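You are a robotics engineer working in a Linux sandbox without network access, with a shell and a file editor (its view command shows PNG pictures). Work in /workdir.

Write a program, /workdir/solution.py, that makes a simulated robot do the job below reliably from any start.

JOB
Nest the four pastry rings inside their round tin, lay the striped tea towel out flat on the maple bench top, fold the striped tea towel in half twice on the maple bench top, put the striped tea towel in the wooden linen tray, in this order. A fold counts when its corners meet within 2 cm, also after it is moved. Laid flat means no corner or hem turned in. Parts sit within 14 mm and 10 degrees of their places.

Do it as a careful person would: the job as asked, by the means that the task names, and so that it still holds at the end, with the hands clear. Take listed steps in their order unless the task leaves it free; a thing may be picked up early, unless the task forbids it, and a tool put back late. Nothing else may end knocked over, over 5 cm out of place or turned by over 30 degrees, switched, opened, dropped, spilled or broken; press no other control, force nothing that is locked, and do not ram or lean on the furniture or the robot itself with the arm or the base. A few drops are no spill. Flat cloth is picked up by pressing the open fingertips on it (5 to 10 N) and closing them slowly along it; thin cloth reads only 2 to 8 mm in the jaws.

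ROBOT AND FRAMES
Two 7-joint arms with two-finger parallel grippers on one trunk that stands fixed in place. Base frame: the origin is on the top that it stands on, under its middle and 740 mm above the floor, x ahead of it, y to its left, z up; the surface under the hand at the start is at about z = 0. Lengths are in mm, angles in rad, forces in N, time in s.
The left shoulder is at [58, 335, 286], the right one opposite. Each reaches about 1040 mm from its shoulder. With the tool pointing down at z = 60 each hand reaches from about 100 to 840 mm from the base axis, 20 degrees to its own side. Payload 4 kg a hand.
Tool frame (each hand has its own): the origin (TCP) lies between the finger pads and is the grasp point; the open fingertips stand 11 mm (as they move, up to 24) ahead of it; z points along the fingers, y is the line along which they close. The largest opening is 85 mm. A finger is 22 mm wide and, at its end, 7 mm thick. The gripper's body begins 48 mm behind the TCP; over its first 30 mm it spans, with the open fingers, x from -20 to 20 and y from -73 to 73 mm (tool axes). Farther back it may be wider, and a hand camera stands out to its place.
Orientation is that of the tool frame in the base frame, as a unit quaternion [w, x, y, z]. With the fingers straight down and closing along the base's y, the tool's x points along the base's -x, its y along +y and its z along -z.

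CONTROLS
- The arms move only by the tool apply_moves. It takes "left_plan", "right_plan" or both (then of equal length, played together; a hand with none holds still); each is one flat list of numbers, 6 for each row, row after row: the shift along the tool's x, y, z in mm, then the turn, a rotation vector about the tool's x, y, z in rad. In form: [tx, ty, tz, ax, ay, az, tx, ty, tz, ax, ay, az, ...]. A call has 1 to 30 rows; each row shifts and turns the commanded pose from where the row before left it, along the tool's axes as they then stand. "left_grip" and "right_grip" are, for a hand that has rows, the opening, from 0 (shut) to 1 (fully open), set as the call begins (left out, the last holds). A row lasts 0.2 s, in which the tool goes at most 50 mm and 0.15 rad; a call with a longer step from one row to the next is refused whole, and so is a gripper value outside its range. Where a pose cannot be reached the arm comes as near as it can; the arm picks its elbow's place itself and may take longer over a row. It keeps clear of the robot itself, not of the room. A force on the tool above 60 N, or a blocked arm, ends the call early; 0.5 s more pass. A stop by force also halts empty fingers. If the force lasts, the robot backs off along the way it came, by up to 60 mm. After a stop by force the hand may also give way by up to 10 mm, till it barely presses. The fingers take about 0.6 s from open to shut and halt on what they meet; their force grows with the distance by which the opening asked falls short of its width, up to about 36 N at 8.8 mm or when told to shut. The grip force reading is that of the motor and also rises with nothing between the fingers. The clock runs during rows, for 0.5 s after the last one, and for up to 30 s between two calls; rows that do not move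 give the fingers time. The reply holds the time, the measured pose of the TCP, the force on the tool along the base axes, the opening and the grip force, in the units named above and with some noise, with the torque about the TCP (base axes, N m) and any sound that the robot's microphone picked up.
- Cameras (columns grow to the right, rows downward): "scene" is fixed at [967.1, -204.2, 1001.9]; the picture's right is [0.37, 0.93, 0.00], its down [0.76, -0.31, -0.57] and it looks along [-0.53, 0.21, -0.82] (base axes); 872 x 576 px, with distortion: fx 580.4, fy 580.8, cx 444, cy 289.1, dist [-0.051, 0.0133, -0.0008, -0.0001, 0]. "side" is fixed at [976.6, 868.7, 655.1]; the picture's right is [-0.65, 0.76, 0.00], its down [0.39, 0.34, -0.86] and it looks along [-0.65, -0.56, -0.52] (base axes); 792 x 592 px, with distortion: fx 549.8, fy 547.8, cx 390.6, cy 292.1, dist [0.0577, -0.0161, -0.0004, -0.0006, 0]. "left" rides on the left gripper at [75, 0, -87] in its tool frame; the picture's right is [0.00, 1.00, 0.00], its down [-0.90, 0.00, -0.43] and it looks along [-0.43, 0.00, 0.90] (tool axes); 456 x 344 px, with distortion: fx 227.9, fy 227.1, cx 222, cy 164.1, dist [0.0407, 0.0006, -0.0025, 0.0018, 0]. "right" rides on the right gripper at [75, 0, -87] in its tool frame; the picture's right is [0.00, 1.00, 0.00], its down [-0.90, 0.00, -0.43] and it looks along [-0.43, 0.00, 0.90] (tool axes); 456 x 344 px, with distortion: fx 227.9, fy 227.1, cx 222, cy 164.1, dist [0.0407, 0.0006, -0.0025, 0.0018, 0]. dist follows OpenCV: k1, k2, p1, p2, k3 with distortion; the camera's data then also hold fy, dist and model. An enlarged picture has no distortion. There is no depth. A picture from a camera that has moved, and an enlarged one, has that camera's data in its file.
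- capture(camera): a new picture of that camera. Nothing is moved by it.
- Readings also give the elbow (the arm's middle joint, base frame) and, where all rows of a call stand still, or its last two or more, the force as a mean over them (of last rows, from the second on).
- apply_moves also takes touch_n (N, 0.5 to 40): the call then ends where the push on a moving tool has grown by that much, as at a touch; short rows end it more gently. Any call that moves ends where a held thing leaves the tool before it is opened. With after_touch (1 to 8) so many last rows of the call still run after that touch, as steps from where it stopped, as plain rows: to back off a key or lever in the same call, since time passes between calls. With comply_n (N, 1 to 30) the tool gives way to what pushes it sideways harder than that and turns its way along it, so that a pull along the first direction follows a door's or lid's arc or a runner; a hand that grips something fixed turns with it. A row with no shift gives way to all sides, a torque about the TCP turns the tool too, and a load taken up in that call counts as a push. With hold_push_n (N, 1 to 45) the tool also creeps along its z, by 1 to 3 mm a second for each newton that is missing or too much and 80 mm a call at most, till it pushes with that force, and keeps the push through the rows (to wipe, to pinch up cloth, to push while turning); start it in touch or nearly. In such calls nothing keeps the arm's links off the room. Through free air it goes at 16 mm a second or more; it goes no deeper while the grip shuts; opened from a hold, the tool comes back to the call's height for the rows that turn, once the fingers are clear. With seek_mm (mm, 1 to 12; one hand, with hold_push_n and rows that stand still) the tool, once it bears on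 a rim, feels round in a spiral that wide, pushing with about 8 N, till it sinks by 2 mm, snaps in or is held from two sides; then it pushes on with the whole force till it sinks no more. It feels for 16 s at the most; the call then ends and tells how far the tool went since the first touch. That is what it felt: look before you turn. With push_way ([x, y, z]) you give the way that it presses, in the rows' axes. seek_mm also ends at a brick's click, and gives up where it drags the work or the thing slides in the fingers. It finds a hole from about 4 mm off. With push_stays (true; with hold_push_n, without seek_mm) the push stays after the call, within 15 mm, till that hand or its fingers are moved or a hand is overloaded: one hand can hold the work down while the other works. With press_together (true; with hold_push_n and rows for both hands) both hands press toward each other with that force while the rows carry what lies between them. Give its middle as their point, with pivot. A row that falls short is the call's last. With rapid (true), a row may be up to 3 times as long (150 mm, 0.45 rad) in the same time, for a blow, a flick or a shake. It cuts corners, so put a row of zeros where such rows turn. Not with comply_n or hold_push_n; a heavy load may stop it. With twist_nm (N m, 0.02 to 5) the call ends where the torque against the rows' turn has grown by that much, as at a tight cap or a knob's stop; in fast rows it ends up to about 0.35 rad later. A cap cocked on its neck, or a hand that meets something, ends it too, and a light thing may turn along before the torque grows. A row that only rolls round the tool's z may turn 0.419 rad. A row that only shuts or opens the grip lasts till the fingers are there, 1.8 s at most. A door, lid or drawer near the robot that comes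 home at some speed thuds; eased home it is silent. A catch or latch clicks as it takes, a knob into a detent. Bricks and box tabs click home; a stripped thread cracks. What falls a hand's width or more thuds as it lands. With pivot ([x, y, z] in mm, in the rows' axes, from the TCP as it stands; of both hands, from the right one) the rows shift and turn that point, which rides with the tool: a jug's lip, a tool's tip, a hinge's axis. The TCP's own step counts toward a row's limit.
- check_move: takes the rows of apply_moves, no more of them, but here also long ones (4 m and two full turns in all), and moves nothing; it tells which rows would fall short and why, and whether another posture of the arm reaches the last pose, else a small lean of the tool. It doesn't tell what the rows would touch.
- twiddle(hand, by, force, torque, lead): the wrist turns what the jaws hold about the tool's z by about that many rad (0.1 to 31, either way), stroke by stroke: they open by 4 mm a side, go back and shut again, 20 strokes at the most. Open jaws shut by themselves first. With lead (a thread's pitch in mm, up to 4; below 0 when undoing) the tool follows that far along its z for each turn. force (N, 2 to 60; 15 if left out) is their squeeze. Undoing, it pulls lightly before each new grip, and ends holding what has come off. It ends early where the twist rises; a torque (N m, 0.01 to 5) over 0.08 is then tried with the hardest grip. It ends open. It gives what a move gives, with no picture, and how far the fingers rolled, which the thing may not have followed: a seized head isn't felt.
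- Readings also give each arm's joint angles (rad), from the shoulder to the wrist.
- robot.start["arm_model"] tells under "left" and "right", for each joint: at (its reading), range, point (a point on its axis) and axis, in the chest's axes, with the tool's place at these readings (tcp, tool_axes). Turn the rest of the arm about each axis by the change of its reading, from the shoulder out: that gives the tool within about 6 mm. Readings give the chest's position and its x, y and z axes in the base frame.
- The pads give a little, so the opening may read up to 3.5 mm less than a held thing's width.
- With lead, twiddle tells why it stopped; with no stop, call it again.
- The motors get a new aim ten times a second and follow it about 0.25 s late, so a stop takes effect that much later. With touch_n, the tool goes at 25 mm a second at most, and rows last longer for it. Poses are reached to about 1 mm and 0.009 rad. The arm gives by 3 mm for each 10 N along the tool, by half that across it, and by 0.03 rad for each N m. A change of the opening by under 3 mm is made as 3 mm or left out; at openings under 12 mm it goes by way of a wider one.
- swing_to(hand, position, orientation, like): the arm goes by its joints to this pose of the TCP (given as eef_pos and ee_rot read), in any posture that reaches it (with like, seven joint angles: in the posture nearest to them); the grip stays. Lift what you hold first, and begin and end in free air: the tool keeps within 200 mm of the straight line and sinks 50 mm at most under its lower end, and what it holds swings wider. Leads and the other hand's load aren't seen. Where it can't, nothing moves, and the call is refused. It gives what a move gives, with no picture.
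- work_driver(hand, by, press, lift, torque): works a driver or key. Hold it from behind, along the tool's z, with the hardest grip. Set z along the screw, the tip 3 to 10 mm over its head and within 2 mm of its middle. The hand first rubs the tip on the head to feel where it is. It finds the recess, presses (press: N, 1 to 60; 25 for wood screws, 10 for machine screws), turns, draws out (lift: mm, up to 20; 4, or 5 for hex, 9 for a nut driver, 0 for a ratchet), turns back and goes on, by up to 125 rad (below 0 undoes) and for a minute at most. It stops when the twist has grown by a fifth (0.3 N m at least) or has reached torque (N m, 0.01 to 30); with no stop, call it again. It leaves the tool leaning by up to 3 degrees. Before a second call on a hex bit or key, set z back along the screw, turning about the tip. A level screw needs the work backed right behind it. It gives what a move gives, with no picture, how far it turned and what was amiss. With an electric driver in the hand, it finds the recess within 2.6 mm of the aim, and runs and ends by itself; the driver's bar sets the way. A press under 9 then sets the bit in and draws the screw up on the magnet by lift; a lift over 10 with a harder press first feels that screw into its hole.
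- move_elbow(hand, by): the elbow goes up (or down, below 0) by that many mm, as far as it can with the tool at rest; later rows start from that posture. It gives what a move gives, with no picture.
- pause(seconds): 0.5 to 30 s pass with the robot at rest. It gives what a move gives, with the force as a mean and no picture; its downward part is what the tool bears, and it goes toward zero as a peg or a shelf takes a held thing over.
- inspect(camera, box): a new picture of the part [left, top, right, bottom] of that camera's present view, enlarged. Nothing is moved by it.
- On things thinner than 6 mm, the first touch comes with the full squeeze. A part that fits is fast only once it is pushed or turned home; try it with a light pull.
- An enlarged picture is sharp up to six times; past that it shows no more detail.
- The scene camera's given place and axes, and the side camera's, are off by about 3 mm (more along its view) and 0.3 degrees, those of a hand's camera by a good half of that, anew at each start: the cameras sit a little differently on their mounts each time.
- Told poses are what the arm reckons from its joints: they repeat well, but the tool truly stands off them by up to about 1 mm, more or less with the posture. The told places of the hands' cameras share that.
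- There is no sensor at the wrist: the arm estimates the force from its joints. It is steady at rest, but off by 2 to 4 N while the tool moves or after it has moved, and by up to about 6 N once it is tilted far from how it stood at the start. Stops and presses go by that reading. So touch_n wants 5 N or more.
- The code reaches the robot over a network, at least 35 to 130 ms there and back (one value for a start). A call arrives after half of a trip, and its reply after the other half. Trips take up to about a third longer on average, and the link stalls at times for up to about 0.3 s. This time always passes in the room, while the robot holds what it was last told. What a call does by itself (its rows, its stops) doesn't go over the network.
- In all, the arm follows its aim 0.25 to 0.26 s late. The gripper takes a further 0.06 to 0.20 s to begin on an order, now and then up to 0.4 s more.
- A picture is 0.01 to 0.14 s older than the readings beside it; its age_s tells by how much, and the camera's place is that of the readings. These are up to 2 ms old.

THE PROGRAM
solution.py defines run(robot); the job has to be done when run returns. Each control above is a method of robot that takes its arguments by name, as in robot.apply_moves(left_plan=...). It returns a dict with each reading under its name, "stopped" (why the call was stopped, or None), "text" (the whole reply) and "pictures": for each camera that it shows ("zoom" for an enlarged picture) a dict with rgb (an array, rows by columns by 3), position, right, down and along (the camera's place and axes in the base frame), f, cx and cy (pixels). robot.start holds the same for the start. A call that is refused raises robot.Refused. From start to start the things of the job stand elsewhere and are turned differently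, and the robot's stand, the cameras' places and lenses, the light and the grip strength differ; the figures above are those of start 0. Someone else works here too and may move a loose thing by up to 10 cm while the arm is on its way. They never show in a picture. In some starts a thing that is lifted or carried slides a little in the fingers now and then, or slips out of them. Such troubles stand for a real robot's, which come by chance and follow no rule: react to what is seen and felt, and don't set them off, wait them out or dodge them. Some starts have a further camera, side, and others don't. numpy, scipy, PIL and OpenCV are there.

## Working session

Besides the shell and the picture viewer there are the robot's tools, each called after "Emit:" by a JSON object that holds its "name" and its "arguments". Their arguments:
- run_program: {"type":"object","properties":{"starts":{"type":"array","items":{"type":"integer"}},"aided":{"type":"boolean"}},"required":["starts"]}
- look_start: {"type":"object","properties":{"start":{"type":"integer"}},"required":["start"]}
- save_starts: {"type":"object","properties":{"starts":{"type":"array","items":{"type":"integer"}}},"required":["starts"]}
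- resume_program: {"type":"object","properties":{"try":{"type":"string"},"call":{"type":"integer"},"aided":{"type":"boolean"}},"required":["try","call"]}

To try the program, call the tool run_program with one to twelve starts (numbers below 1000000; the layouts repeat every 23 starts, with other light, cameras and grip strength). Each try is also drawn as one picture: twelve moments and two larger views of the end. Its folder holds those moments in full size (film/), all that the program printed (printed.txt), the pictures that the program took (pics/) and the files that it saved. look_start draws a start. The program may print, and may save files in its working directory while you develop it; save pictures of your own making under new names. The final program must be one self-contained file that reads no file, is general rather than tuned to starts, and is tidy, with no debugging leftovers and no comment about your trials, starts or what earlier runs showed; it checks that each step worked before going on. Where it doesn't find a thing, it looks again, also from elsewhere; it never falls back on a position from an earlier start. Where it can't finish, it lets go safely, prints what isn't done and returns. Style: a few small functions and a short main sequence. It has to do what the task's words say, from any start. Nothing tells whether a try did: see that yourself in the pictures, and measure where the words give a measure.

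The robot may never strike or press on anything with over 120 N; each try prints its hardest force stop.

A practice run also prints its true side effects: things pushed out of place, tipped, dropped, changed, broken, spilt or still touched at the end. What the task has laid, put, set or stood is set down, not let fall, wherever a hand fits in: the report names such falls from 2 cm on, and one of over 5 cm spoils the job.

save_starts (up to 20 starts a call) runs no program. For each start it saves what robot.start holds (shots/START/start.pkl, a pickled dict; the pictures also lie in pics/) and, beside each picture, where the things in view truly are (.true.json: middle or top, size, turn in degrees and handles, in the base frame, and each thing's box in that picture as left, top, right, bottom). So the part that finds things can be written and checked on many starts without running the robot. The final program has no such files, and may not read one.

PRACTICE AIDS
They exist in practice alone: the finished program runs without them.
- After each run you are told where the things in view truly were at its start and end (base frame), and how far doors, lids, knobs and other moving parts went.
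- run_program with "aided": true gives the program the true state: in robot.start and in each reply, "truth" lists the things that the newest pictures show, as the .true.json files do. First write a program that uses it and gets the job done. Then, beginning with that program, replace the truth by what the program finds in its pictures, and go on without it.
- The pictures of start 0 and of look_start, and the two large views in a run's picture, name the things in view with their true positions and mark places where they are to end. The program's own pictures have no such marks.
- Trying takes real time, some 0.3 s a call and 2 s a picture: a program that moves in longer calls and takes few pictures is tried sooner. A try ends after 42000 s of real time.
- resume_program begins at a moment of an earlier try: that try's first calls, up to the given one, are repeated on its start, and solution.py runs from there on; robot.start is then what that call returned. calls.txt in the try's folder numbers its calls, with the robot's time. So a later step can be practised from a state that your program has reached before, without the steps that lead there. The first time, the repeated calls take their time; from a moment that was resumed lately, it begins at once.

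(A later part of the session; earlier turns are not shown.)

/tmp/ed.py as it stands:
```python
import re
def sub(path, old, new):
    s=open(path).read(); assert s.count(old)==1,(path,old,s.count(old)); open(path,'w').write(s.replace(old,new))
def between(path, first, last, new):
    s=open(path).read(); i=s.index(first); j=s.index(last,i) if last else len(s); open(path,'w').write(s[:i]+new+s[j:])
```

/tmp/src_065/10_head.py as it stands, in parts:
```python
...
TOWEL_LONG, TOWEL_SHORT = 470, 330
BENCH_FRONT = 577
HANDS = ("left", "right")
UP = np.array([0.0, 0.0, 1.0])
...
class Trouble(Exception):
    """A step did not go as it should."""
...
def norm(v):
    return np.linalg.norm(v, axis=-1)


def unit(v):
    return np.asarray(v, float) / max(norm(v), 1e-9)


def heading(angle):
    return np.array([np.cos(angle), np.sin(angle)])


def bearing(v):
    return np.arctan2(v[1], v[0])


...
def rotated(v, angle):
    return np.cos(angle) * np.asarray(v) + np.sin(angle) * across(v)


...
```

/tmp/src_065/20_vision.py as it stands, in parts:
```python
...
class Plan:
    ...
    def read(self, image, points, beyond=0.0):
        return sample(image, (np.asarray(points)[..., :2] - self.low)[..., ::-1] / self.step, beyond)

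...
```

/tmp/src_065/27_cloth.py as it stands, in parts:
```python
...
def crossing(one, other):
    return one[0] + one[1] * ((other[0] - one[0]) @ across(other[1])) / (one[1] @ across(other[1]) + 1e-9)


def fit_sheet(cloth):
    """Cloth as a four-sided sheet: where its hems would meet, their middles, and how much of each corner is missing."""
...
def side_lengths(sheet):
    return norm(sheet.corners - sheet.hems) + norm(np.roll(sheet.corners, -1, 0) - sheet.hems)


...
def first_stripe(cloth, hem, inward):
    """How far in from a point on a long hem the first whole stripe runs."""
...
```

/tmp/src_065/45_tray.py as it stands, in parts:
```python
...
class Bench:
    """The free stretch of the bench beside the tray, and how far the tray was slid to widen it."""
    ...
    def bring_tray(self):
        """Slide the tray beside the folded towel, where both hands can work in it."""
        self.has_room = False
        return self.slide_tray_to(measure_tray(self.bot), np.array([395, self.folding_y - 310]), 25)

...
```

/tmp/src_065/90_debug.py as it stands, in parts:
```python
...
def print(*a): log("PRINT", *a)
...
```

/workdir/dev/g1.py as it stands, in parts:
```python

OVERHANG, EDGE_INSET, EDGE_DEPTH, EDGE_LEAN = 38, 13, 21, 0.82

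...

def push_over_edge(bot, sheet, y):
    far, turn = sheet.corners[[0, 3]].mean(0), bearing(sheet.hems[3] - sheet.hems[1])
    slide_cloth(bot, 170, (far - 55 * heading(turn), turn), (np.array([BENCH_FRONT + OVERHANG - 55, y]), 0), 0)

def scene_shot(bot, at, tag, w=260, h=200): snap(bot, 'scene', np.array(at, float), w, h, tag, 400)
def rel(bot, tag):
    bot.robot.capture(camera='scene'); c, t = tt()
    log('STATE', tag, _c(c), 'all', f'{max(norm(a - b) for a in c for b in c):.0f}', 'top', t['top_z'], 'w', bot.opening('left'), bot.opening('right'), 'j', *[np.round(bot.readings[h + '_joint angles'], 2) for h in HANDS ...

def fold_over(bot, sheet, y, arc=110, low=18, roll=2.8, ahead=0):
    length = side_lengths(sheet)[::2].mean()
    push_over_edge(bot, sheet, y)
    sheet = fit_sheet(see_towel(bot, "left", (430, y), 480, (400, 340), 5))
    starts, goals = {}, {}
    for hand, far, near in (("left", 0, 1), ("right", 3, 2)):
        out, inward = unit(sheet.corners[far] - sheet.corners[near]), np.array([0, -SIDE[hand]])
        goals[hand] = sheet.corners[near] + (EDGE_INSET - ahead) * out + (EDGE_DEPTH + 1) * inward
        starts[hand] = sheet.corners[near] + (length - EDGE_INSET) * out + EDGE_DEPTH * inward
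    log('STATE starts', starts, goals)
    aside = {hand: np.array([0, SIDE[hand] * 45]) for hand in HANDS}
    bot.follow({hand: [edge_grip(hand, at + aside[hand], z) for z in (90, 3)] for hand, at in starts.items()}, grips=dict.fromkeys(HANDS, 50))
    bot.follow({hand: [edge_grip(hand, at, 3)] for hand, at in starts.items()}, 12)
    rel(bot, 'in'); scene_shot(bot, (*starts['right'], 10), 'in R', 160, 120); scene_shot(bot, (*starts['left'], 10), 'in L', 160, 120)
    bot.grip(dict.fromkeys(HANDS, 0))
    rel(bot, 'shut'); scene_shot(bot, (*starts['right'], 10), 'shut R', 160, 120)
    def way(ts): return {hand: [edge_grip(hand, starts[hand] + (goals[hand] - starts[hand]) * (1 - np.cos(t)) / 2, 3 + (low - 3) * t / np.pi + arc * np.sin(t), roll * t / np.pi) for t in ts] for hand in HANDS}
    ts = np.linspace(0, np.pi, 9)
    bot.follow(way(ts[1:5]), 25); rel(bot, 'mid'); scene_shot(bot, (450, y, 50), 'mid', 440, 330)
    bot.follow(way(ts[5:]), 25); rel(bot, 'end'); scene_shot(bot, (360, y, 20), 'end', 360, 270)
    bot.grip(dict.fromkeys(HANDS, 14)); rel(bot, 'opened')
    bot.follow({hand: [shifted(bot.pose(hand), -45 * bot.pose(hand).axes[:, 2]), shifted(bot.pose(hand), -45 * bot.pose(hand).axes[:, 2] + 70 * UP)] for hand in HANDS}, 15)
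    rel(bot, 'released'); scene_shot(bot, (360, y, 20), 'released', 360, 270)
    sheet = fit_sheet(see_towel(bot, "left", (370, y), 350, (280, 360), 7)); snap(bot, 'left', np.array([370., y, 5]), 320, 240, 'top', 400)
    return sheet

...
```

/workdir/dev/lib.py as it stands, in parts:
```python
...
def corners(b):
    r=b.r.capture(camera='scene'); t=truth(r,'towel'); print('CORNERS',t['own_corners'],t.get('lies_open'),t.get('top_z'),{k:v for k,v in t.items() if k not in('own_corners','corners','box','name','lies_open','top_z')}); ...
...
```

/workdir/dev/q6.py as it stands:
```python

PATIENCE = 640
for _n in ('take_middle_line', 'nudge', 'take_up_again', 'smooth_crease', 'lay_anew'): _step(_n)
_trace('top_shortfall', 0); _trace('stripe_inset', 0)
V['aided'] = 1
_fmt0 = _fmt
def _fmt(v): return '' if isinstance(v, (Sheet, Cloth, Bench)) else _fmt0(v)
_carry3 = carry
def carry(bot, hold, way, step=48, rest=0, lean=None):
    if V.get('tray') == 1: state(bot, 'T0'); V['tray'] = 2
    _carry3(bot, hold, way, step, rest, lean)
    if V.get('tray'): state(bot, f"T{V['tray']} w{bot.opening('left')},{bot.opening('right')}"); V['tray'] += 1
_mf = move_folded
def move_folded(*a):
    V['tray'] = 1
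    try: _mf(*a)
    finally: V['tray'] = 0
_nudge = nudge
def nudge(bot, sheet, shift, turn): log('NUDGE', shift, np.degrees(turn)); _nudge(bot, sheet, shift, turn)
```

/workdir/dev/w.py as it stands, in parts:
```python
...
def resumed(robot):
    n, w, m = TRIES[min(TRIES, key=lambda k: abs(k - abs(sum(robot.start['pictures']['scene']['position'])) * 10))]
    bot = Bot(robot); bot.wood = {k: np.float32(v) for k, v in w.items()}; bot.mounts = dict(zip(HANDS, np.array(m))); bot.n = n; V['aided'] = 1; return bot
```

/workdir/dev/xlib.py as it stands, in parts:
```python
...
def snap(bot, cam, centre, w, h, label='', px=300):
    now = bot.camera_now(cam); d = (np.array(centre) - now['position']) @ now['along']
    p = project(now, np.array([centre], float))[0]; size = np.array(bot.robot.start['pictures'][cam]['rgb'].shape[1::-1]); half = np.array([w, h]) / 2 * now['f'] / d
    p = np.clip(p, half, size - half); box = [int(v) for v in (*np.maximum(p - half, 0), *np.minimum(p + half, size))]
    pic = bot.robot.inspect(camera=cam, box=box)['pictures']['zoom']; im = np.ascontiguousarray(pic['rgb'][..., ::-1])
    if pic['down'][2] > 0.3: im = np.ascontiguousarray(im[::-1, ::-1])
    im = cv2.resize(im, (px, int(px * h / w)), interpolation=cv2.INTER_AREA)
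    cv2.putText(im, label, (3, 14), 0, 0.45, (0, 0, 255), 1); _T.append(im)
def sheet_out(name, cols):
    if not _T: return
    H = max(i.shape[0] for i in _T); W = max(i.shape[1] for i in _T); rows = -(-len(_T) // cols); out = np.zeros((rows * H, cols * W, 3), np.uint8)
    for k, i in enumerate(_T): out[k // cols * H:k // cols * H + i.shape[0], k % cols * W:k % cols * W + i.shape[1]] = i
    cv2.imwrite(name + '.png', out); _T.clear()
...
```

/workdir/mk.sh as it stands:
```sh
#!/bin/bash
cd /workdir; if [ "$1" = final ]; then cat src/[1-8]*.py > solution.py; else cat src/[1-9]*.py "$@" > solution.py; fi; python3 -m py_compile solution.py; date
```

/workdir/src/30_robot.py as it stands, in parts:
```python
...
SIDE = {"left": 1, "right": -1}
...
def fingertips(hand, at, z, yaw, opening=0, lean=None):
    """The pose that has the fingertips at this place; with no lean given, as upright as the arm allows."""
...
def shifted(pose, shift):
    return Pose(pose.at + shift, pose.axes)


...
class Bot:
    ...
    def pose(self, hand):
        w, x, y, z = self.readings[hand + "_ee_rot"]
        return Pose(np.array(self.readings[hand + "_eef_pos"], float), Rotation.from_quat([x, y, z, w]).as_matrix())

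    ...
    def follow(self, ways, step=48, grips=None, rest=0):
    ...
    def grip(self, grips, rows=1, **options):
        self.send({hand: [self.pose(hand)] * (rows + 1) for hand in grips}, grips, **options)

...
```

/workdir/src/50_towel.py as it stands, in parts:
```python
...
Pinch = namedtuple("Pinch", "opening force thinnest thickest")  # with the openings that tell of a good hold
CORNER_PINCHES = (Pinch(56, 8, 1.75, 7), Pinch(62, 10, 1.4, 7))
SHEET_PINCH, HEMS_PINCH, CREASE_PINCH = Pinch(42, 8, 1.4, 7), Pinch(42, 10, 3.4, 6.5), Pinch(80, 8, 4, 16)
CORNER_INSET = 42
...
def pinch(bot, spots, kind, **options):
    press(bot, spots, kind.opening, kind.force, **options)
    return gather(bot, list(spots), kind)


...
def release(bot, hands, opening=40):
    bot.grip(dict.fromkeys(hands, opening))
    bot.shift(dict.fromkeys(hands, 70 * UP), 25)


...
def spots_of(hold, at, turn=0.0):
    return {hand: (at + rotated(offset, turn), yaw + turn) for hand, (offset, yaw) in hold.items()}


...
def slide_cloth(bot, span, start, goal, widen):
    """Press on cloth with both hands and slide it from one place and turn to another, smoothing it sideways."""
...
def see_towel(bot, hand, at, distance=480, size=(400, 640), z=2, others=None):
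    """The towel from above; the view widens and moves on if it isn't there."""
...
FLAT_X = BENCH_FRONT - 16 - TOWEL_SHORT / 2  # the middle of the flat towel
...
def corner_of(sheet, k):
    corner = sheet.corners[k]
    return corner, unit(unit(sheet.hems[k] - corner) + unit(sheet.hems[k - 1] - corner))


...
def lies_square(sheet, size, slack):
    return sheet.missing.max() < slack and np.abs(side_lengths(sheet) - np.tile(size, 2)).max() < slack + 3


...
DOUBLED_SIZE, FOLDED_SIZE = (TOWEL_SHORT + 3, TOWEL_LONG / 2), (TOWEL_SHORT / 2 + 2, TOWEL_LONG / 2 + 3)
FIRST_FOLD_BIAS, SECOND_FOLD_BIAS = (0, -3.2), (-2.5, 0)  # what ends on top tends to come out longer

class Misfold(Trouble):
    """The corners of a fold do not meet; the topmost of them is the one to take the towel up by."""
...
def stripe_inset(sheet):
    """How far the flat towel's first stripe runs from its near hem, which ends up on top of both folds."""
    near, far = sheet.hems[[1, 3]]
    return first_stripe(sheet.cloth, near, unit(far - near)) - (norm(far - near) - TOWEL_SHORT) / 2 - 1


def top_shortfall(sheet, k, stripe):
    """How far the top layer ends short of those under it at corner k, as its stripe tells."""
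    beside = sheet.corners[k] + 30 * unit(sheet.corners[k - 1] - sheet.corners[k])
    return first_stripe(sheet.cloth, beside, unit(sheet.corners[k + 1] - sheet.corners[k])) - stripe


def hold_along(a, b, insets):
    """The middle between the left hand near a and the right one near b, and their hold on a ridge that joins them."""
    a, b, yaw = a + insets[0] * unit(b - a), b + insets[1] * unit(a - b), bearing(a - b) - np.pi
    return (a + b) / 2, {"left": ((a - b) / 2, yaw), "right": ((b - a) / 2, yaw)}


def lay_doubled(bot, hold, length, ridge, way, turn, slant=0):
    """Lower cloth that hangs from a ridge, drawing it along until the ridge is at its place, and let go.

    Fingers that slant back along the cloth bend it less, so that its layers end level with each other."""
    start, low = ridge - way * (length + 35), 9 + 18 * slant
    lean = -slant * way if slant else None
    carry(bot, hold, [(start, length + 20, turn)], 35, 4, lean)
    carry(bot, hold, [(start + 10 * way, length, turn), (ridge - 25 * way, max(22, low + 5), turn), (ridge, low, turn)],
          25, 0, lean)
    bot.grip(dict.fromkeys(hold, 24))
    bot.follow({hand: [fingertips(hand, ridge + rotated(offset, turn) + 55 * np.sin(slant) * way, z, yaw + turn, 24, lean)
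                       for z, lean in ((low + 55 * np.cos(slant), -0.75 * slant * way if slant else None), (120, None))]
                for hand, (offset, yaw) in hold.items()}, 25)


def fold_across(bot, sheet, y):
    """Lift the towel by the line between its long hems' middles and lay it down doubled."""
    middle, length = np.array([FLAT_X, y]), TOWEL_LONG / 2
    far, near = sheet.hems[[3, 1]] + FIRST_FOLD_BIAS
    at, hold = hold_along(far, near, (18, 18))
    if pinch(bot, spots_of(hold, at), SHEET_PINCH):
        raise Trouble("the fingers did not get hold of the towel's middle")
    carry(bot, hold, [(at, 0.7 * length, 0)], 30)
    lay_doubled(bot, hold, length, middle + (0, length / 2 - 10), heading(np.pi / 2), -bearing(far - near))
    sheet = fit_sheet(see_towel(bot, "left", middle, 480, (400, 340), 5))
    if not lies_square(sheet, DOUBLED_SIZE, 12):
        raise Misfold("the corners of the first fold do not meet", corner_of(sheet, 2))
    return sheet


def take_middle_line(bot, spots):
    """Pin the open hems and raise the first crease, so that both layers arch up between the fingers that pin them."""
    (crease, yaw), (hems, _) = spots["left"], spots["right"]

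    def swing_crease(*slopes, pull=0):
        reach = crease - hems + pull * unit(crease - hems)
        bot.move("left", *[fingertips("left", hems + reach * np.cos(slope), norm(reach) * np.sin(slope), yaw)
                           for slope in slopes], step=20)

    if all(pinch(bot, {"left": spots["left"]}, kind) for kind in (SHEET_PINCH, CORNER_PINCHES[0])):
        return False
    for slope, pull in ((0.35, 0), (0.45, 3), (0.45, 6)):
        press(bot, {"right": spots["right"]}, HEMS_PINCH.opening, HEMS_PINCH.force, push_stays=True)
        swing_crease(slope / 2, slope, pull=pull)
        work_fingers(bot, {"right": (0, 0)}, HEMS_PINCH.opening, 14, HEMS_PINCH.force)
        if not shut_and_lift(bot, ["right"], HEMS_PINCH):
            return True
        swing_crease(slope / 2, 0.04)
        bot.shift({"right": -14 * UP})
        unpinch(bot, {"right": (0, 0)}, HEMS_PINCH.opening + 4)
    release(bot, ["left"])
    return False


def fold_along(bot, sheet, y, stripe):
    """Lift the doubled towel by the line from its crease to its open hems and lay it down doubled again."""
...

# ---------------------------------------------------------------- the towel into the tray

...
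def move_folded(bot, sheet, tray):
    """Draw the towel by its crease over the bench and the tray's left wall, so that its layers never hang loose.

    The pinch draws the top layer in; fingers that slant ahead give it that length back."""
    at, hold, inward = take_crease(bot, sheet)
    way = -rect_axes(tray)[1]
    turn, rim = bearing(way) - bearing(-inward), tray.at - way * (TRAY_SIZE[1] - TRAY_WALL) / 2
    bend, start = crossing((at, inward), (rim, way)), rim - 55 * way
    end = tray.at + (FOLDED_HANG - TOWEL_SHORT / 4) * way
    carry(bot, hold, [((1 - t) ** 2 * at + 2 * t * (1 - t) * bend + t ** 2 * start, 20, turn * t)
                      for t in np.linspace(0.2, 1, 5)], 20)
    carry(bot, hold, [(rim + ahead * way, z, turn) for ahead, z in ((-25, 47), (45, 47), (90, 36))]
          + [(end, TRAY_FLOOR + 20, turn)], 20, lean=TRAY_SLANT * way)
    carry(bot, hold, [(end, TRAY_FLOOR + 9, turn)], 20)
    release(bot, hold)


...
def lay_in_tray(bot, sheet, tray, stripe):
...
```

View /workdir/v/exp.png

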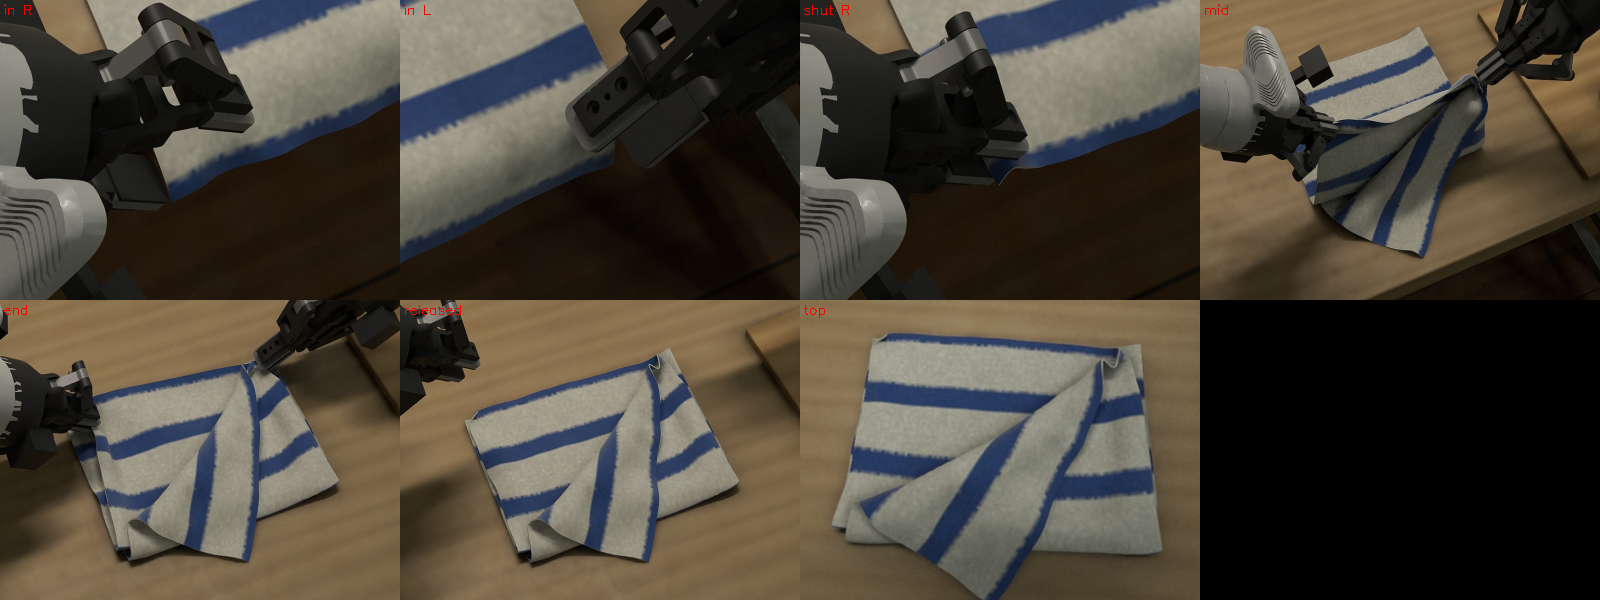

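```bash
cd /workdir && python3 - <<'EOF'
exec(open('/tmp/ed.py').read())
G='dev/g1.py'
between(G,'OVERHANG, EDGE','def push_over','''OVERHANG, EDGE_INSET, EDGE_DEPTH = 34, 13, 23

def edge_grip(hand, at, z, share=0.0):
    """The pose that holds cloth by its faces from the hand's own side, when it is so far on in turning it over."""
    side, lean, swivel, roll = SIDE[hand], 1.15 - 0.3 * share, 0.25 - 0.1 * share, 2.8 * share
    return fingertips(hand, at, z, -np.pi - side * (roll + swivel), 0, rotated((0, -side * lean), -side * swivel))

''')
sub(G,'''        goals[hand] = sheet.corners[near] + (EDGE_INSET - ahead) * out + (EDGE_DEPTH + 1) * inward
        starts[hand] = sheet.corners[near] + (length - EDGE_INSET) * out + EDGE_DEPTH * inward
''','''        reach = max(length - EDGE_INSET, BENCH_FRONT + 15 - sheet.corners[near][0])
        goals[hand] = sheet.corners[near] + (length - reach - ahead) * out + EDGE_DEPTH * inward
        starts[hand] = sheet.corners[near] + reach * out + EDGE_DEPTH * inward
''')
sub(G,"aside = {hand: np.array([0, SIDE[hand] * 45])","aside = {hand: np.array([10, SIDE[hand] * 50])")
sub(G,"for z in (90, 3)] for hand, at in starts.items()}, grips=dict.fromkeys(HANDS, 50))","for z in (90, -3)] for hand, at in starts.items()}, grips=dict.fromkeys(HANDS, 56))")
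sub(G,"edge_grip(hand, at, 3)]","edge_grip(hand, at, -3)]")
sub(G,"    bot.grip(dict.fromkeys(HANDS, 0))\n","    bot.follow({hand: [edge_grip(hand, at, 2)] for hand, at in starts.items()}, grips=dict.fromkeys(HANDS, 16)); rel(bot, 'half'); scene_shot(bot, (*starts['left'], 10), 'half L', 160, 120)\n    bot.grip(dict.fromkeys(HANDS, 0))\n")
sub(G,"roll * t / np.pi)","t / np.pi)")
EOF
./mk.sh dev/xlib.py dev/hooks.py dev/w.py dev/q6.py dev/g1.py
```

```text
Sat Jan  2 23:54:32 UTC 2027
```

Emit:
{"name": "resume_program", "arguments": {"try": "067_start143", "call": 217, "aided": true}}

```text
start 143: the program ran to its end; ended at 364 s after 41 calls; force stops 0; side effects: none; picture: runs/069_start143/film.png
truly, at the start (base frame, mm): shallow round tin middle [483.0, 432.0, 17.0], turned -108.0 degrees; red pastry ring middle [486.0, 353.0, 24.0], turned 164.0 degrees; yellow pastry ring middle [341.0, 401.0, 24.0], turned 30.0 degrees; green pastry ring middle [360.0, 476.0, 24.0], turned 65.0 degrees; blue pastry ring middle [407.0, 302.0, 20.0], turned 65.0 degrees; striped tea towel middle [395.0, 109.0, 22.0], its own corners [[381.0, 131.0, 1.0], [287.0, 35.0, 1.0], [411.0, 46.0, 33.0], [539.0, 222.0, 2.0]], 22% lying open; maple bench top top [182.0, 80.0, 0.0], turned 90.0 degrees; wooden linen tray top [371.0, -344.0, 6.0], turned 90.0 degrees; long drying board middle [418.0, 418.0, 5.0], turned 91.0 degrees
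truly, at the end (base frame, mm): shallow round tin middle [483.0, 433.0, 17.0], turned -108.0 degrees; red pastry ring middle [483.0, 432.0, 27.0], turned 108.0 degrees; yellow pastry ring middle [482.0, 433.0, 27.0], turned 0.0 degrees; green pastry ring middle [483.0, 433.0, 27.0], turned 52.0 degrees; blue pastry ring middle [482.0, 433.0, 27.0], turned 6.0 degrees; striped tea towel middle [352.0, 107.0, 4.0], its own corners [[274.0, 1.0, 11.0], [265.0, -7.0, 10.0], [267.0, -8.0, 6.0], [266.0, 1.0, 1.0]], 26% lying open; maple bench top top [182.0, 80.0, 0.0], turned 90.0 degrees; wooden linen tray top [371.0, -344.0, 6.0], turned 90.0 degrees; wooden linen tray middle [371.0, -344.0, 15.0], turned 90.0 degrees; long drying board middle [418.0, 418.0, 5.0], turned 92.0 degrees
truly, parts that move: cream bakery box right side turns from 90 (shut) to 0 (open) degrees: 0 at the start, 0 to 0 on the way, 0 at the end; cream bakery box right lid wing turns from 90 (shut) to 0 (open) degrees: 0 at the start, 0 to 0 on the way, 0 at the end; cream bakery box right back ear turns from 90 (shut) to 0 (open) degrees: 0 at the start, 0 to 0 on the way, 0 at the end; cream bakery box right front ear turns from 90 (shut) to 0 (open) degrees: -0 at the start, -0 to -0 on the way, -0 at the end; cream bakery box lid turns from 90 (shut) to 0 (open) degrees: 0 at the start, 0 to 0 on the way, 0 at the end; cream bakery box front wall turns from 90 (shut) to 0 (open) degrees: -0 at the start, -0 to -0 on the way, -0 at the end
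```

```bash
cd /workdir && d=$(ls -d runs/*/ | tail -1) && cut -c1-260 $d/log.txt | tail -32; cp $d/exp.png v/exp.png
```

```text
[2|306] SEEN open 0.5 top 15 area 0.51 miss [0,1,0,2] len [334,236,330,236] pairs 6,10 all 338 T [[560,-2,1],[562,-8,1],[225,-10,6],[224,-1,1]] S [[564,229],[231,229],[228,-7],[559,-7]]
[2|306] STEP slide_cloth
[3|310]    mv l[505,195,27] F[-2,1,-1] w40.0/0.0 j[0.2,0.8,-0.2] r[508,24,26] F[2,1,-2] w40.5/0.0 j[1.1,1.0,0.8] 15
[4|312]    mv l[506,195,24] F[-3,2,8] w40.5/0.3 j[0.2,0.8,-0.2] r[509,26,24] F[1,1,8] w41.1/3.5 j[1.1,1.0,0.8] 5
[5|314]    mv l[555,190,24] F[-4,3,7] w40.5/0.9 j[0.2,0.8,-0.2] r[554,20,24] F[-2,0,6] w38.7/0.7 j[1.0,1.1,0.8] 7
[6|315]    mv l[555,190,28] F[-1,1,0] w40.0/0.0 j[0.2,0.8,-0.2] r[555,18,27] F[1,-1,-3] w38.1/0.0 j[1.0,1.1,0.8] 1
[7|316]    mv l[555,190,28] F[-1,1,0] w49.9/0.1 j[0.2,0.8,-0.2] r[555,19,27] F[1,-1,-3] w49.9/0.0 j[1.0,1.1,0.8] 1
[8|317]    mv l[555,190,98] F[-1,0,1] w49.9/0.0 j[0.1,0.7,-0.2] r[554,18,97] F[2,1,-2] w49.9/0.0 j[1.0,1.0,0.8] 3
[9|318]    mv l[555,190,120] F[-1,0,-2] w49.9/0.0 j[0.1,0.7,-0.2] r[555,18,120] F[1,0,-1] w49.9/0.2 j[1.0,1.0,0.8] 1
[10|322]    mv l[444,105,384] F[1,1,0] w85.1/0.1 j[0.3,0.3,-0.3] r[402,-439,328] F[3,0,-1] w49.9/0.0 j[0.7,0.2,1.2] 12
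[11|322] SEEN open 0.5 top 15 area 0.46 miss [1,1,2,3] len [298,237,306,237] pairs 11,11 all 336 T [[597,-8,-14],[605,-13,-8],[270,-9,6],[269,1,1]] S [[576,224],[279,231],[271,-6],[577,-13]]
[11|322] STATE starts {left:[597.9, 200.2],right:[591.9, 9.8]} {left:[292.0, 207.4],right:[281.3, 16.3]}
[12|326]    mv l[614,271,8] F[0,1,0] w56.1/0.1 j[-0.5,1.5,-0.5] r[606,-62,8] F[1,-1,-3] w56.1/0.1 j[0.2,1.4,0.4] 14
[13|329]    mv l[604,221,6] F[0,-1,0] w56.1/0.0 j[-0.5,1.5,-0.5] r[598,-11,6] F[2,-1,-3] w56.1/0.0 j[0.2,1.4,0.3] 5
[14|329] STATE in [[597,-8,-14],[605,-13,-8],[270,-9,6],[269,1,1]] all 336 top 15.00 w 56.10 56.10 j [-0.4, 1.5, -0.5, 1.0, -0.5, 1.4, 0.7] [0.2, 1.4, 0.3, 1.1, -1.4, 1.6, 0.9]
[17|330]    mv l[604,222,12] F[1,-1,1] w16.1/0.1 j[-0.5,1.4,-0.5] r[597,-12,12] F[3,-2,-4] w16.5/0.0 j[0.2,1.4,0.3] 1
[18|330] STATE half [[595,-1,-1],[605,-12,10],[270,-9,6],[269,1,1]] all 336 top 15.00 w 16.10 16.50 j [-0.5, 1.4, -0.5, 1.0, -0.5, 1.4, 0.7] [0.2, 1.4, 0.3, 1.1, -1.4, 1.6, 0.9]
[20|332]    mv l[604,222,12] F[0,-1,0] w2.9/21.9 j[-0.5,1.4,-0.5] r[598,-11,13] F[3,-1,-1] w2.9/19.3 j[0.2,1.4,0.3] 1
[21|332] STATE shut [[601,-1,8],[607,-11,14],[270,-9,6],[269,1,1]] all 338 top 15.00 w 2.90 2.90 j [-0.4, 1.4, -0.5, 1.0, -0.5, 1.4, 0.7] [0.2, 1.4, 0.3, 1.1, -1.4, 1.6, 0.9]
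[23|336]    mv l[448,223,134] F[0,-1,0] w2.4/21.6 j[-0.9,1.1,-0.9] r[440,-6,132] F[2,-1,-3] w2.9/18.6 j[0.4,0.8,0.3] 12
[24|336] STATE mid [[439,7,132],[440,-2,140],[270,-9,6],[269,1,1]] all 220 top 140.00 w 2.40 2.90 j [-0.9, 1.1, -0.9, 1.8, -0.2, 1.0, 1.9] [0.4, 0.8, 0.4, 1.9, -1.4, 1.3, 2.5]
[26|343]    mv l[295,225,33] F[-1,0,0] w2.4/21.7 j[-1.1,1.3,-1.0] r[284,-2,34] F[1,-1,-2] w2.9/18.8 j[-0.2,1.2,-0.8] 12
[27|343] STATE end [[275,7,29],[278,-3,36],[267,-8,6],[266,1,1]] all 37 top 36.00 w 2.40 2.90 j [-1.1, 1.3, -1.0, 2.3, 0.6, 0.5, 2.7] [-0.2, 1.2, -0.8, 2.4, 0.4, -0.3, 2.4]
[29|344]    mv l[295,225,33] F[0,1,0] w13.6/0.1 j[-1.1,1.3,-1.0] r[284,-2,34] F[1,-1,-2] w13.6/0.1 j[-0.2,1.2,-0.8] 1
[30|344] STATE opened [[277,7,28],[274,0,33],[267,-8,6],[266,1,1]] all 33 top 33.00 w 13.60 13.60 j [-1.1, 1.3, -1.0, 2.3, 0.6, 0.5, 2.7] [-0.2, 1.2, -0.8, 2.4, 0.4, -0.3, 2.4]
[31|347]    mv l[300,259,132] F[0,0,-1] w13.6/0.1 j[-1.3,1.2,-1.4] r[290,-36,134] F[0,-2,-4] w13.6/0.0 j[-0.5,1.0,-1.2] 9
[32|347] STATE released [[274,1,11],[265,-7,10],[267,-8,6],[266,1,1]] all 13 top 19.00 w 13.60 13.60 j [-1.3, 1.2, -1.4, 2.3, 0.4, 0.8, 2.7] [-0.5, 1.0, -1.2, 2.4, 0.4, 0.0, 2.2]
[34|348]    mv l[299,259,250] F[1,-1,0] w13.6/0.1 j[-1.4,1.0,-1.7] 3
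[35|357]     swing_to
[36|364]    mv l[361,104,255] F[-2,1,0] w85.1/0.0 j[0.1,0.3,-0.7] r[400,-440,330] F[0,1,-1] w13.6/0.1 j[-0.9,0.2,-0.6] 30
[37|364] SEEN open 0.26 top 19 area 0.26 miss [3,0,1,3] len [166,235,166,236] pairs 12,10 all 13 T [[274,1,11],[265,-7,10],[267,-8,6],[266,1,1]] S [[445,223],[279,230],[265,-5],[430,-13]]
[38|364] real 175.57
```

View /workdir/v/exp.png

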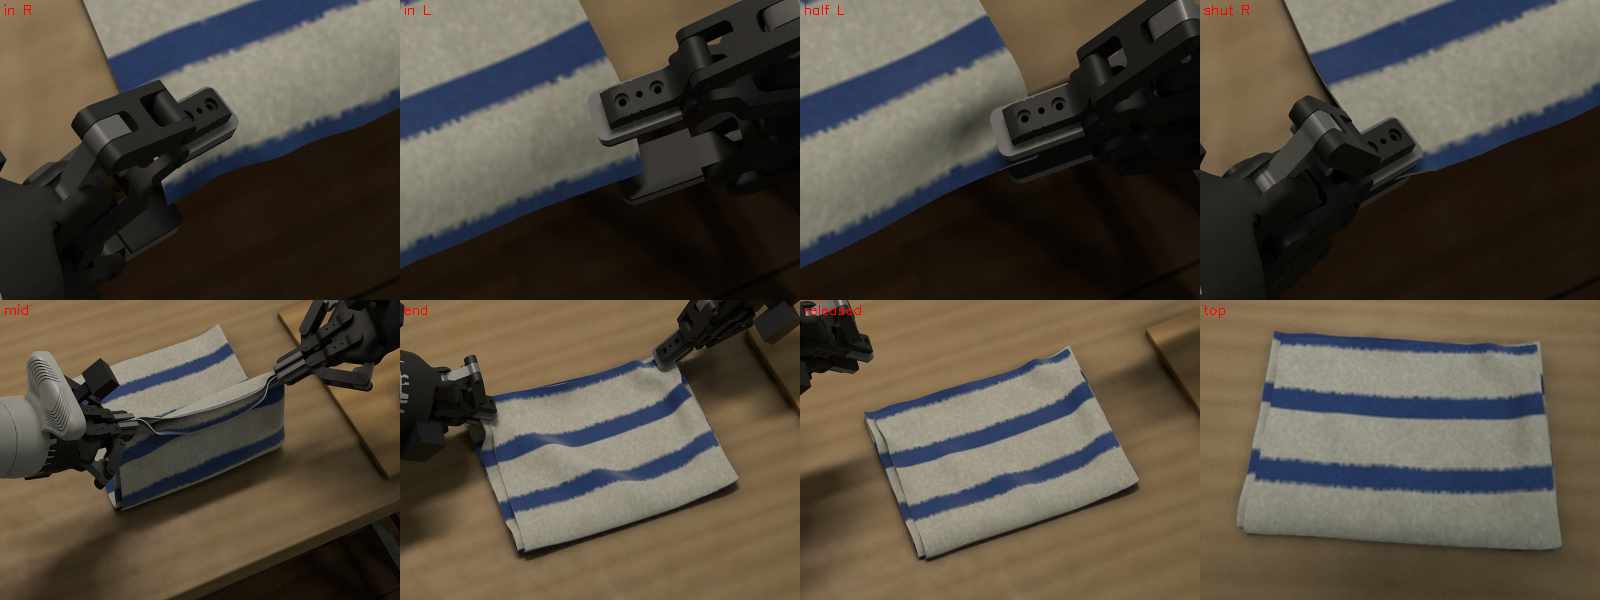

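```bash
cd /workdir && cp -r src /tmp/src_069 && cat > /tmp/e2.py <<'EOF'
exec(open('/tmp/ed.py').read())
T='src/50_towel.py'
between(T,'def lay_doubled','# ---------------------------------------------------------------- the towel into the tray','''def fold_across(bot, sheet, y):
    """Lift the towel by the line between its long hems' middles, and draw it to the left while laying it down doubled."""
    middle, length = np.array([FLAT_X, y]), TOWEL_LONG / 2
    far, near = sheet.hems[[3, 1]] + FIRST_FOLD_BIAS
    at, hold = hold_along(far, near, (18, 18))
    if pinch(bot, spots_of(hold, at), SHEET_PINCH):
        raise Trouble("the fingers did not get hold of the towel's middle")
    carry(bot, hold, [(at, 0.7 * length, 0)], 30)
    way = [(middle + (0, length / 2 - 10 - behind), z, -bearing(far - near))
           for behind, z in ((length + 35, length + 20), (length + 25, length), (25, 22), (0, 9))]
    carry(bot, hold, way[:1], 35, rest=4)
    carry(bot, hold, way[1:], 25)
    release(bot, hold, 24)
    sheet = fit_sheet(see_towel(bot, "left", middle, 480, (400, 340), 5))
    if not lies_square(sheet, DOUBLED_SIZE, 12):
        raise Misfold("the corners of the first fold do not meet", corner_of(sheet, 2))
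    return sheet


def edge_grip(hand, at, z, share=0.0):
    """The pose that holds cloth by its faces from the hand's own side, this far on in turning it toward the robot."""
    side, lean, swivel, roll = SIDE[hand], 1.15 - 0.3 * share, 0.25 - 0.1 * share, 2.8 * share
    return fingertips(hand, at, z, -np.pi - side * (roll + swivel), 0, rotated((0, -side * lean), -side * swivel))


def push_over_edge(bot, sheet, y):
    """Slide the doubled towel until its far hems overhang; gives where each hand is to take them and lay them."""
    far, turn = sheet.corners[[0, 3]].mean(0), bearing(sheet.hems[3] - sheet.hems[1])
    length, places = side_lengths(sheet)[::2].mean(), {}
    slide_cloth(bot, 170, (far - 55 * heading(turn), turn), (np.array([BENCH_FRONT + OVERHANG - 55, y]), 0), 0)
    corners = fit_sheet(see_towel(bot, "left", (430, y), 480, (400, 340), 5)).corners
    for hand, (far, near) in zip(HANDS, corners[[[0, 1], [3, 2]]]):
        out, reach = unit(far - near), max(length - 13, BENCH_FRONT + 15 - near[0])
        if reach > length - 4 or near[0] + reach > BENCH_FRONT + 35:
            raise Trouble("the towel did not slide to the bench's edge")
        places[hand] = [near + along * out - (0, SIDE[hand] * 23) for along in (reach, length - reach + 2)]
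    return places


def take_far_hems(bot, spots):
    bot.follow({hand: [edge_grip(hand, at + (10, SIDE[hand] * 50), z) for z in (90, -3)] for hand, at in spots.items()},
               grips=dict.fromkeys(HANDS, 56))
    bot.follow({hand: [edge_grip(hand, at, -3)] for hand, at in spots.items()}, 12)
    bot.follow({hand: [edge_grip(hand, at, 2)] for hand, at in spots.items()}, grips=dict.fromkeys(HANDS, 16))
    bot.grip(dict.fromkeys(HANDS, 0))


def withdraw(bot):
    bot.grip(dict.fromkeys(HANDS, 14))
    backs = {hand: shifted(bot.pose(hand), -45 * bot.pose(hand).axes[:, 2]) for hand in HANDS}
    bot.follow({hand: [back, shifted(back, 70 * UP)] for hand, back in backs.items()}, 15)


def fold_along(bot, sheet, y, stripe):
    """Take both layers by their far corners, beyond the bench's edge, and turn them over onto the near corners."""
    places = push_over_edge(bot, sheet, y)
    take_far_hems(bot, {hand: start for hand, (start, _) in places.items()})
    if all(map(bot.has_cloth, HANDS)):
        bot.follow({hand: [edge_grip(hand, start + (goal - start) * (1 - np.cos(np.pi * share)) / 2,
                                     3 + 15 * share + 110 * np.sin(np.pi * share), share) for share in np.arange(1, 9) / 8]
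                    for hand, (start, goal) in places.items()}, 25)
    withdraw(bot)
    sheet = fit_sheet(see_towel(bot, "left", (360, y), 350, (280, 360), 7))
    if not (lies_square(sheet, FOLDED_SIZE, 12) and -5 < top_shortfall(sheet, 2, stripe) < 17):
        raise Misfold("the corners of the second fold do not meet", corner_of(sheet, 2))
    return sheet


''')
sub(T,'FIRST_FOLD_BIAS, SECOND_FOLD_BIAS = (0, -3.2), (-2.5, 0)  # what ends on top tends to come out longer',
      'FIRST_FOLD_BIAS = (0, -3.2)  # the upper layer tends to come out longer\nOVERHANG = 34')
sub(T,'SHEET_PINCH, HEMS_PINCH, CREASE_PINCH = Pinch(42, 8, 1.4, 7), Pinch(42, 10, 3.4, 6.5), Pinch(80, 8, 4, 16)','SHEET_PINCH, CREASE_PINCH = Pinch(42, 8, 1.4, 7), Pinch(80, 8, 4, 16)')
sub(T,'''from its near hem, which ends up on top of both folds."""
    near, far = sheet.hems[[1, 3]]
    return first_stripe(sheet.cloth, near, unit(far - near)) - (norm(far - near) - TOWEL_SHORT) / 2 - 1''','''from its far hem, which ends up on top of both folds."""
    near, far = sheet.hems[[1, 3]]
    return first_stripe(sheet.cloth, far, unit(near - far)) - (norm(far - near) - TOWEL_SHORT) / 2 - 1''')
sub(T,"bend, start = crossing((at, inward), (rim, way)), rim - 55 * way","bend, start = at - 110 * inward, rim - 55 * way")
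EOF
python3 /tmp/e2.py && python3 - <<'EOF'
exec(open('/tmp/ed.py').read())
between('/workdir/dev/hooks.py','_carry = carry','def _step','')
EOF
cat > dev/g2.py <<'EOF'

def scene_shot(bot, at, tag, w=260, h=200): snap(bot, 'scene', np.array(at, float), w, h, tag, 400)
def _run(robot):
    bot = resumed(robot); bench = Bench(bot); bench.middle = 105
    global _mf
    mf = _mf
    def mf2(bot, sheet, tray):
        mf(bot, sheet, tray); scene_shot(bot, (*tray.at, 20), 'released', 400, 300)
    _mf = mf2
    try:
        sheet = fit_sheet(see_towel(bot, "left", (FLAT_X, 105), 480, (400, 340), 5)); stripe = stripe_inset(sheet)
        sheet = fold_along(bot, sheet, 105, stripe); scene_shot(bot, (360, 105, 10), 'folded', 360, 270)
        tray = bench.bring_tray(); lay_in_tray(bot, sheet, tray, stripe); scene_shot(bot, (*tray.at, 20), 'end', 400, 300)
    except Trouble as t: print(t)
    finally: sheet_out('exp', 4)
EOF
sed -i "s/('take_middle_line', 'nudge'/('push_over_edge', 'take_far_hems', 'withdraw', 'nudge'/" dev/q6.py; ./mk.sh dev/xlib.py dev/hooks.py dev/w.py dev/q6.py dev/g2.py; sed -n '/^_sal/,/^def _step/p' dev/hooks.py
```

```text
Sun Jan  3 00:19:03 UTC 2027
_sal = shut_and_lift
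def shut_and_lift(bot, hands, kind):
    n = _S['n']; r = _sal(bot, hands, kind)
    log('PINCH', *[f"{h[0]}{bot.opening(h)}/{bot.readings[h + '_grasp_force']:.0f}" for h in hands], 'jam' * ((_S['n'] - n - 2) // 2))
    return r
def _step(name):
```

```bash
cd /workdir && ls runs | tail -5 && wc -l src/*.py solution.py && cat mk.sh
```

```text
067_start149
067_start150
067_start151
068_start143
069_start143
   113 src/10_head.py
   100 src/20_vision.py
   210 src/25_finders.py
    86 src/27_cloth.py
   297 src/30_robot.py
   288 src/40_rings.py
   114 src/45_tray.py
   515 src/50_towel.py
    20 src/80_main.py
    63 src/90_debug.py
  1904 solution.py
  3710 total
#!/bin/bash
cd /workdir; if [ "$1" = final ]; then cat src/[1-8]*.py > solution.py; else cat src/[1-9]*.py "$@" > solution.py; fi; python3 -m py_compile solution.py; date
```

Emit:
{"name": "resume_program", "arguments": {"try": "067_start143", "call": 217, "aided": true}}

```text
start 143: the program ran to its end; ended at 451 s after 83 calls; force stops 0; side effects: linen tray was pushed out of place; picture: runs/070_start143/film.png
truly, at the start (base frame, mm): shallow round tin middle [483.0, 432.0, 17.0], turned -108.0 degrees; red pastry ring middle [486.0, 353.0, 24.0], turned 164.0 degrees; yellow pastry ring middle [341.0, 401.0, 24.0], turned 30.0 degrees; green pastry ring middle [360.0, 476.0, 24.0], turned 65.0 degrees; blue pastry ring middle [407.0, 302.0, 20.0], turned 65.0 degrees; striped tea towel middle [395.0, 109.0, 22.0], its own corners [[381.0, 131.0, 1.0], [287.0, 35.0, 1.0], [411.0, 46.0, 33.0], [539.0, 222.0, 2.0]], 22% lying open; maple bench top top [182.0, 80.0, 0.0], turned 90.0 degrees; wooden linen tray top [371.0, -344.0, 6.0], turned 90.0 degrees; long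 drying board middle [418.0, 418.0, 5.0], turned 91.0 degrees
truly, at the end (base frame, mm): shallow round tin middle [483.0, 433.0, 17.0], turned -108.0 degrees; red pastry ring middle [483.0, 432.0, 27.0], turned 108.0 degrees; yellow pastry ring middle [482.0, 433.0, 27.0], turned 0.0 degrees; green pastry ring middle [483.0, 433.0, 27.0], turned 52.0 degrees; blue pastry ring middle [482.0, 433.0, 27.0], turned 6.0 degrees; striped tea towel middle [391.0, -210.0, 10.0], its own corners [[273.0, -153.0, 17.0], [286.0, -115.0, 16.0], [286.0, -115.0, 11.0], [292.0, -117.0, 7.0]], 26% lying open; maple bench top top [182.0, 80.0, 0.0], turned 90.0 degrees; wooden linen tray top [393.0, -206.0, 6.0], turned 89.0 degrees; wooden linen tray middle [393.0, -206.0, 15.0], turned 89.0 degrees; long drying board middle [418.0, 418.0, 5.0], turned 92.0 degrees
truly, parts that move: cream bakery box right side turns from 90 (shut) to 0 (open) degrees: 0 at the start, 0 to 0 on the way, 0 at the end; cream bakery box right lid wing turns from 90 (shut) to 0 (open) degrees: 0 at the start, 0 to 0 on the way, 0 at the end; cream bakery box right back ear turns from 90 (shut) to 0 (open) degrees: 0 at the start, 0 to 0 on the way, 0 at the end; cream bakery box right front ear turns from 90 (shut) to 0 (open) degrees: -0 at the start, -0 to -0 on the way, -0 at the end; cream bakery box lid turns from 90 (shut) to 0 (open) degrees: 0 at the start, 0 to 0 on the way, 0 at the end; cream bakery box front wall turns from 90 (shut) to 0 (open) degrees: -0 at the start, -0 to -0 on the way, -0 at the end; cream bakery box inner wall turns from 90 (shut) to 0 (open) degrees: 0 at the start, 0 to 0 on the way, 0 at the end; cream bakery box wall top turns from 90 (shut) to 0 (open)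 degrees: -0 at the start, -0 to -0 on the way, -0 at the end
```

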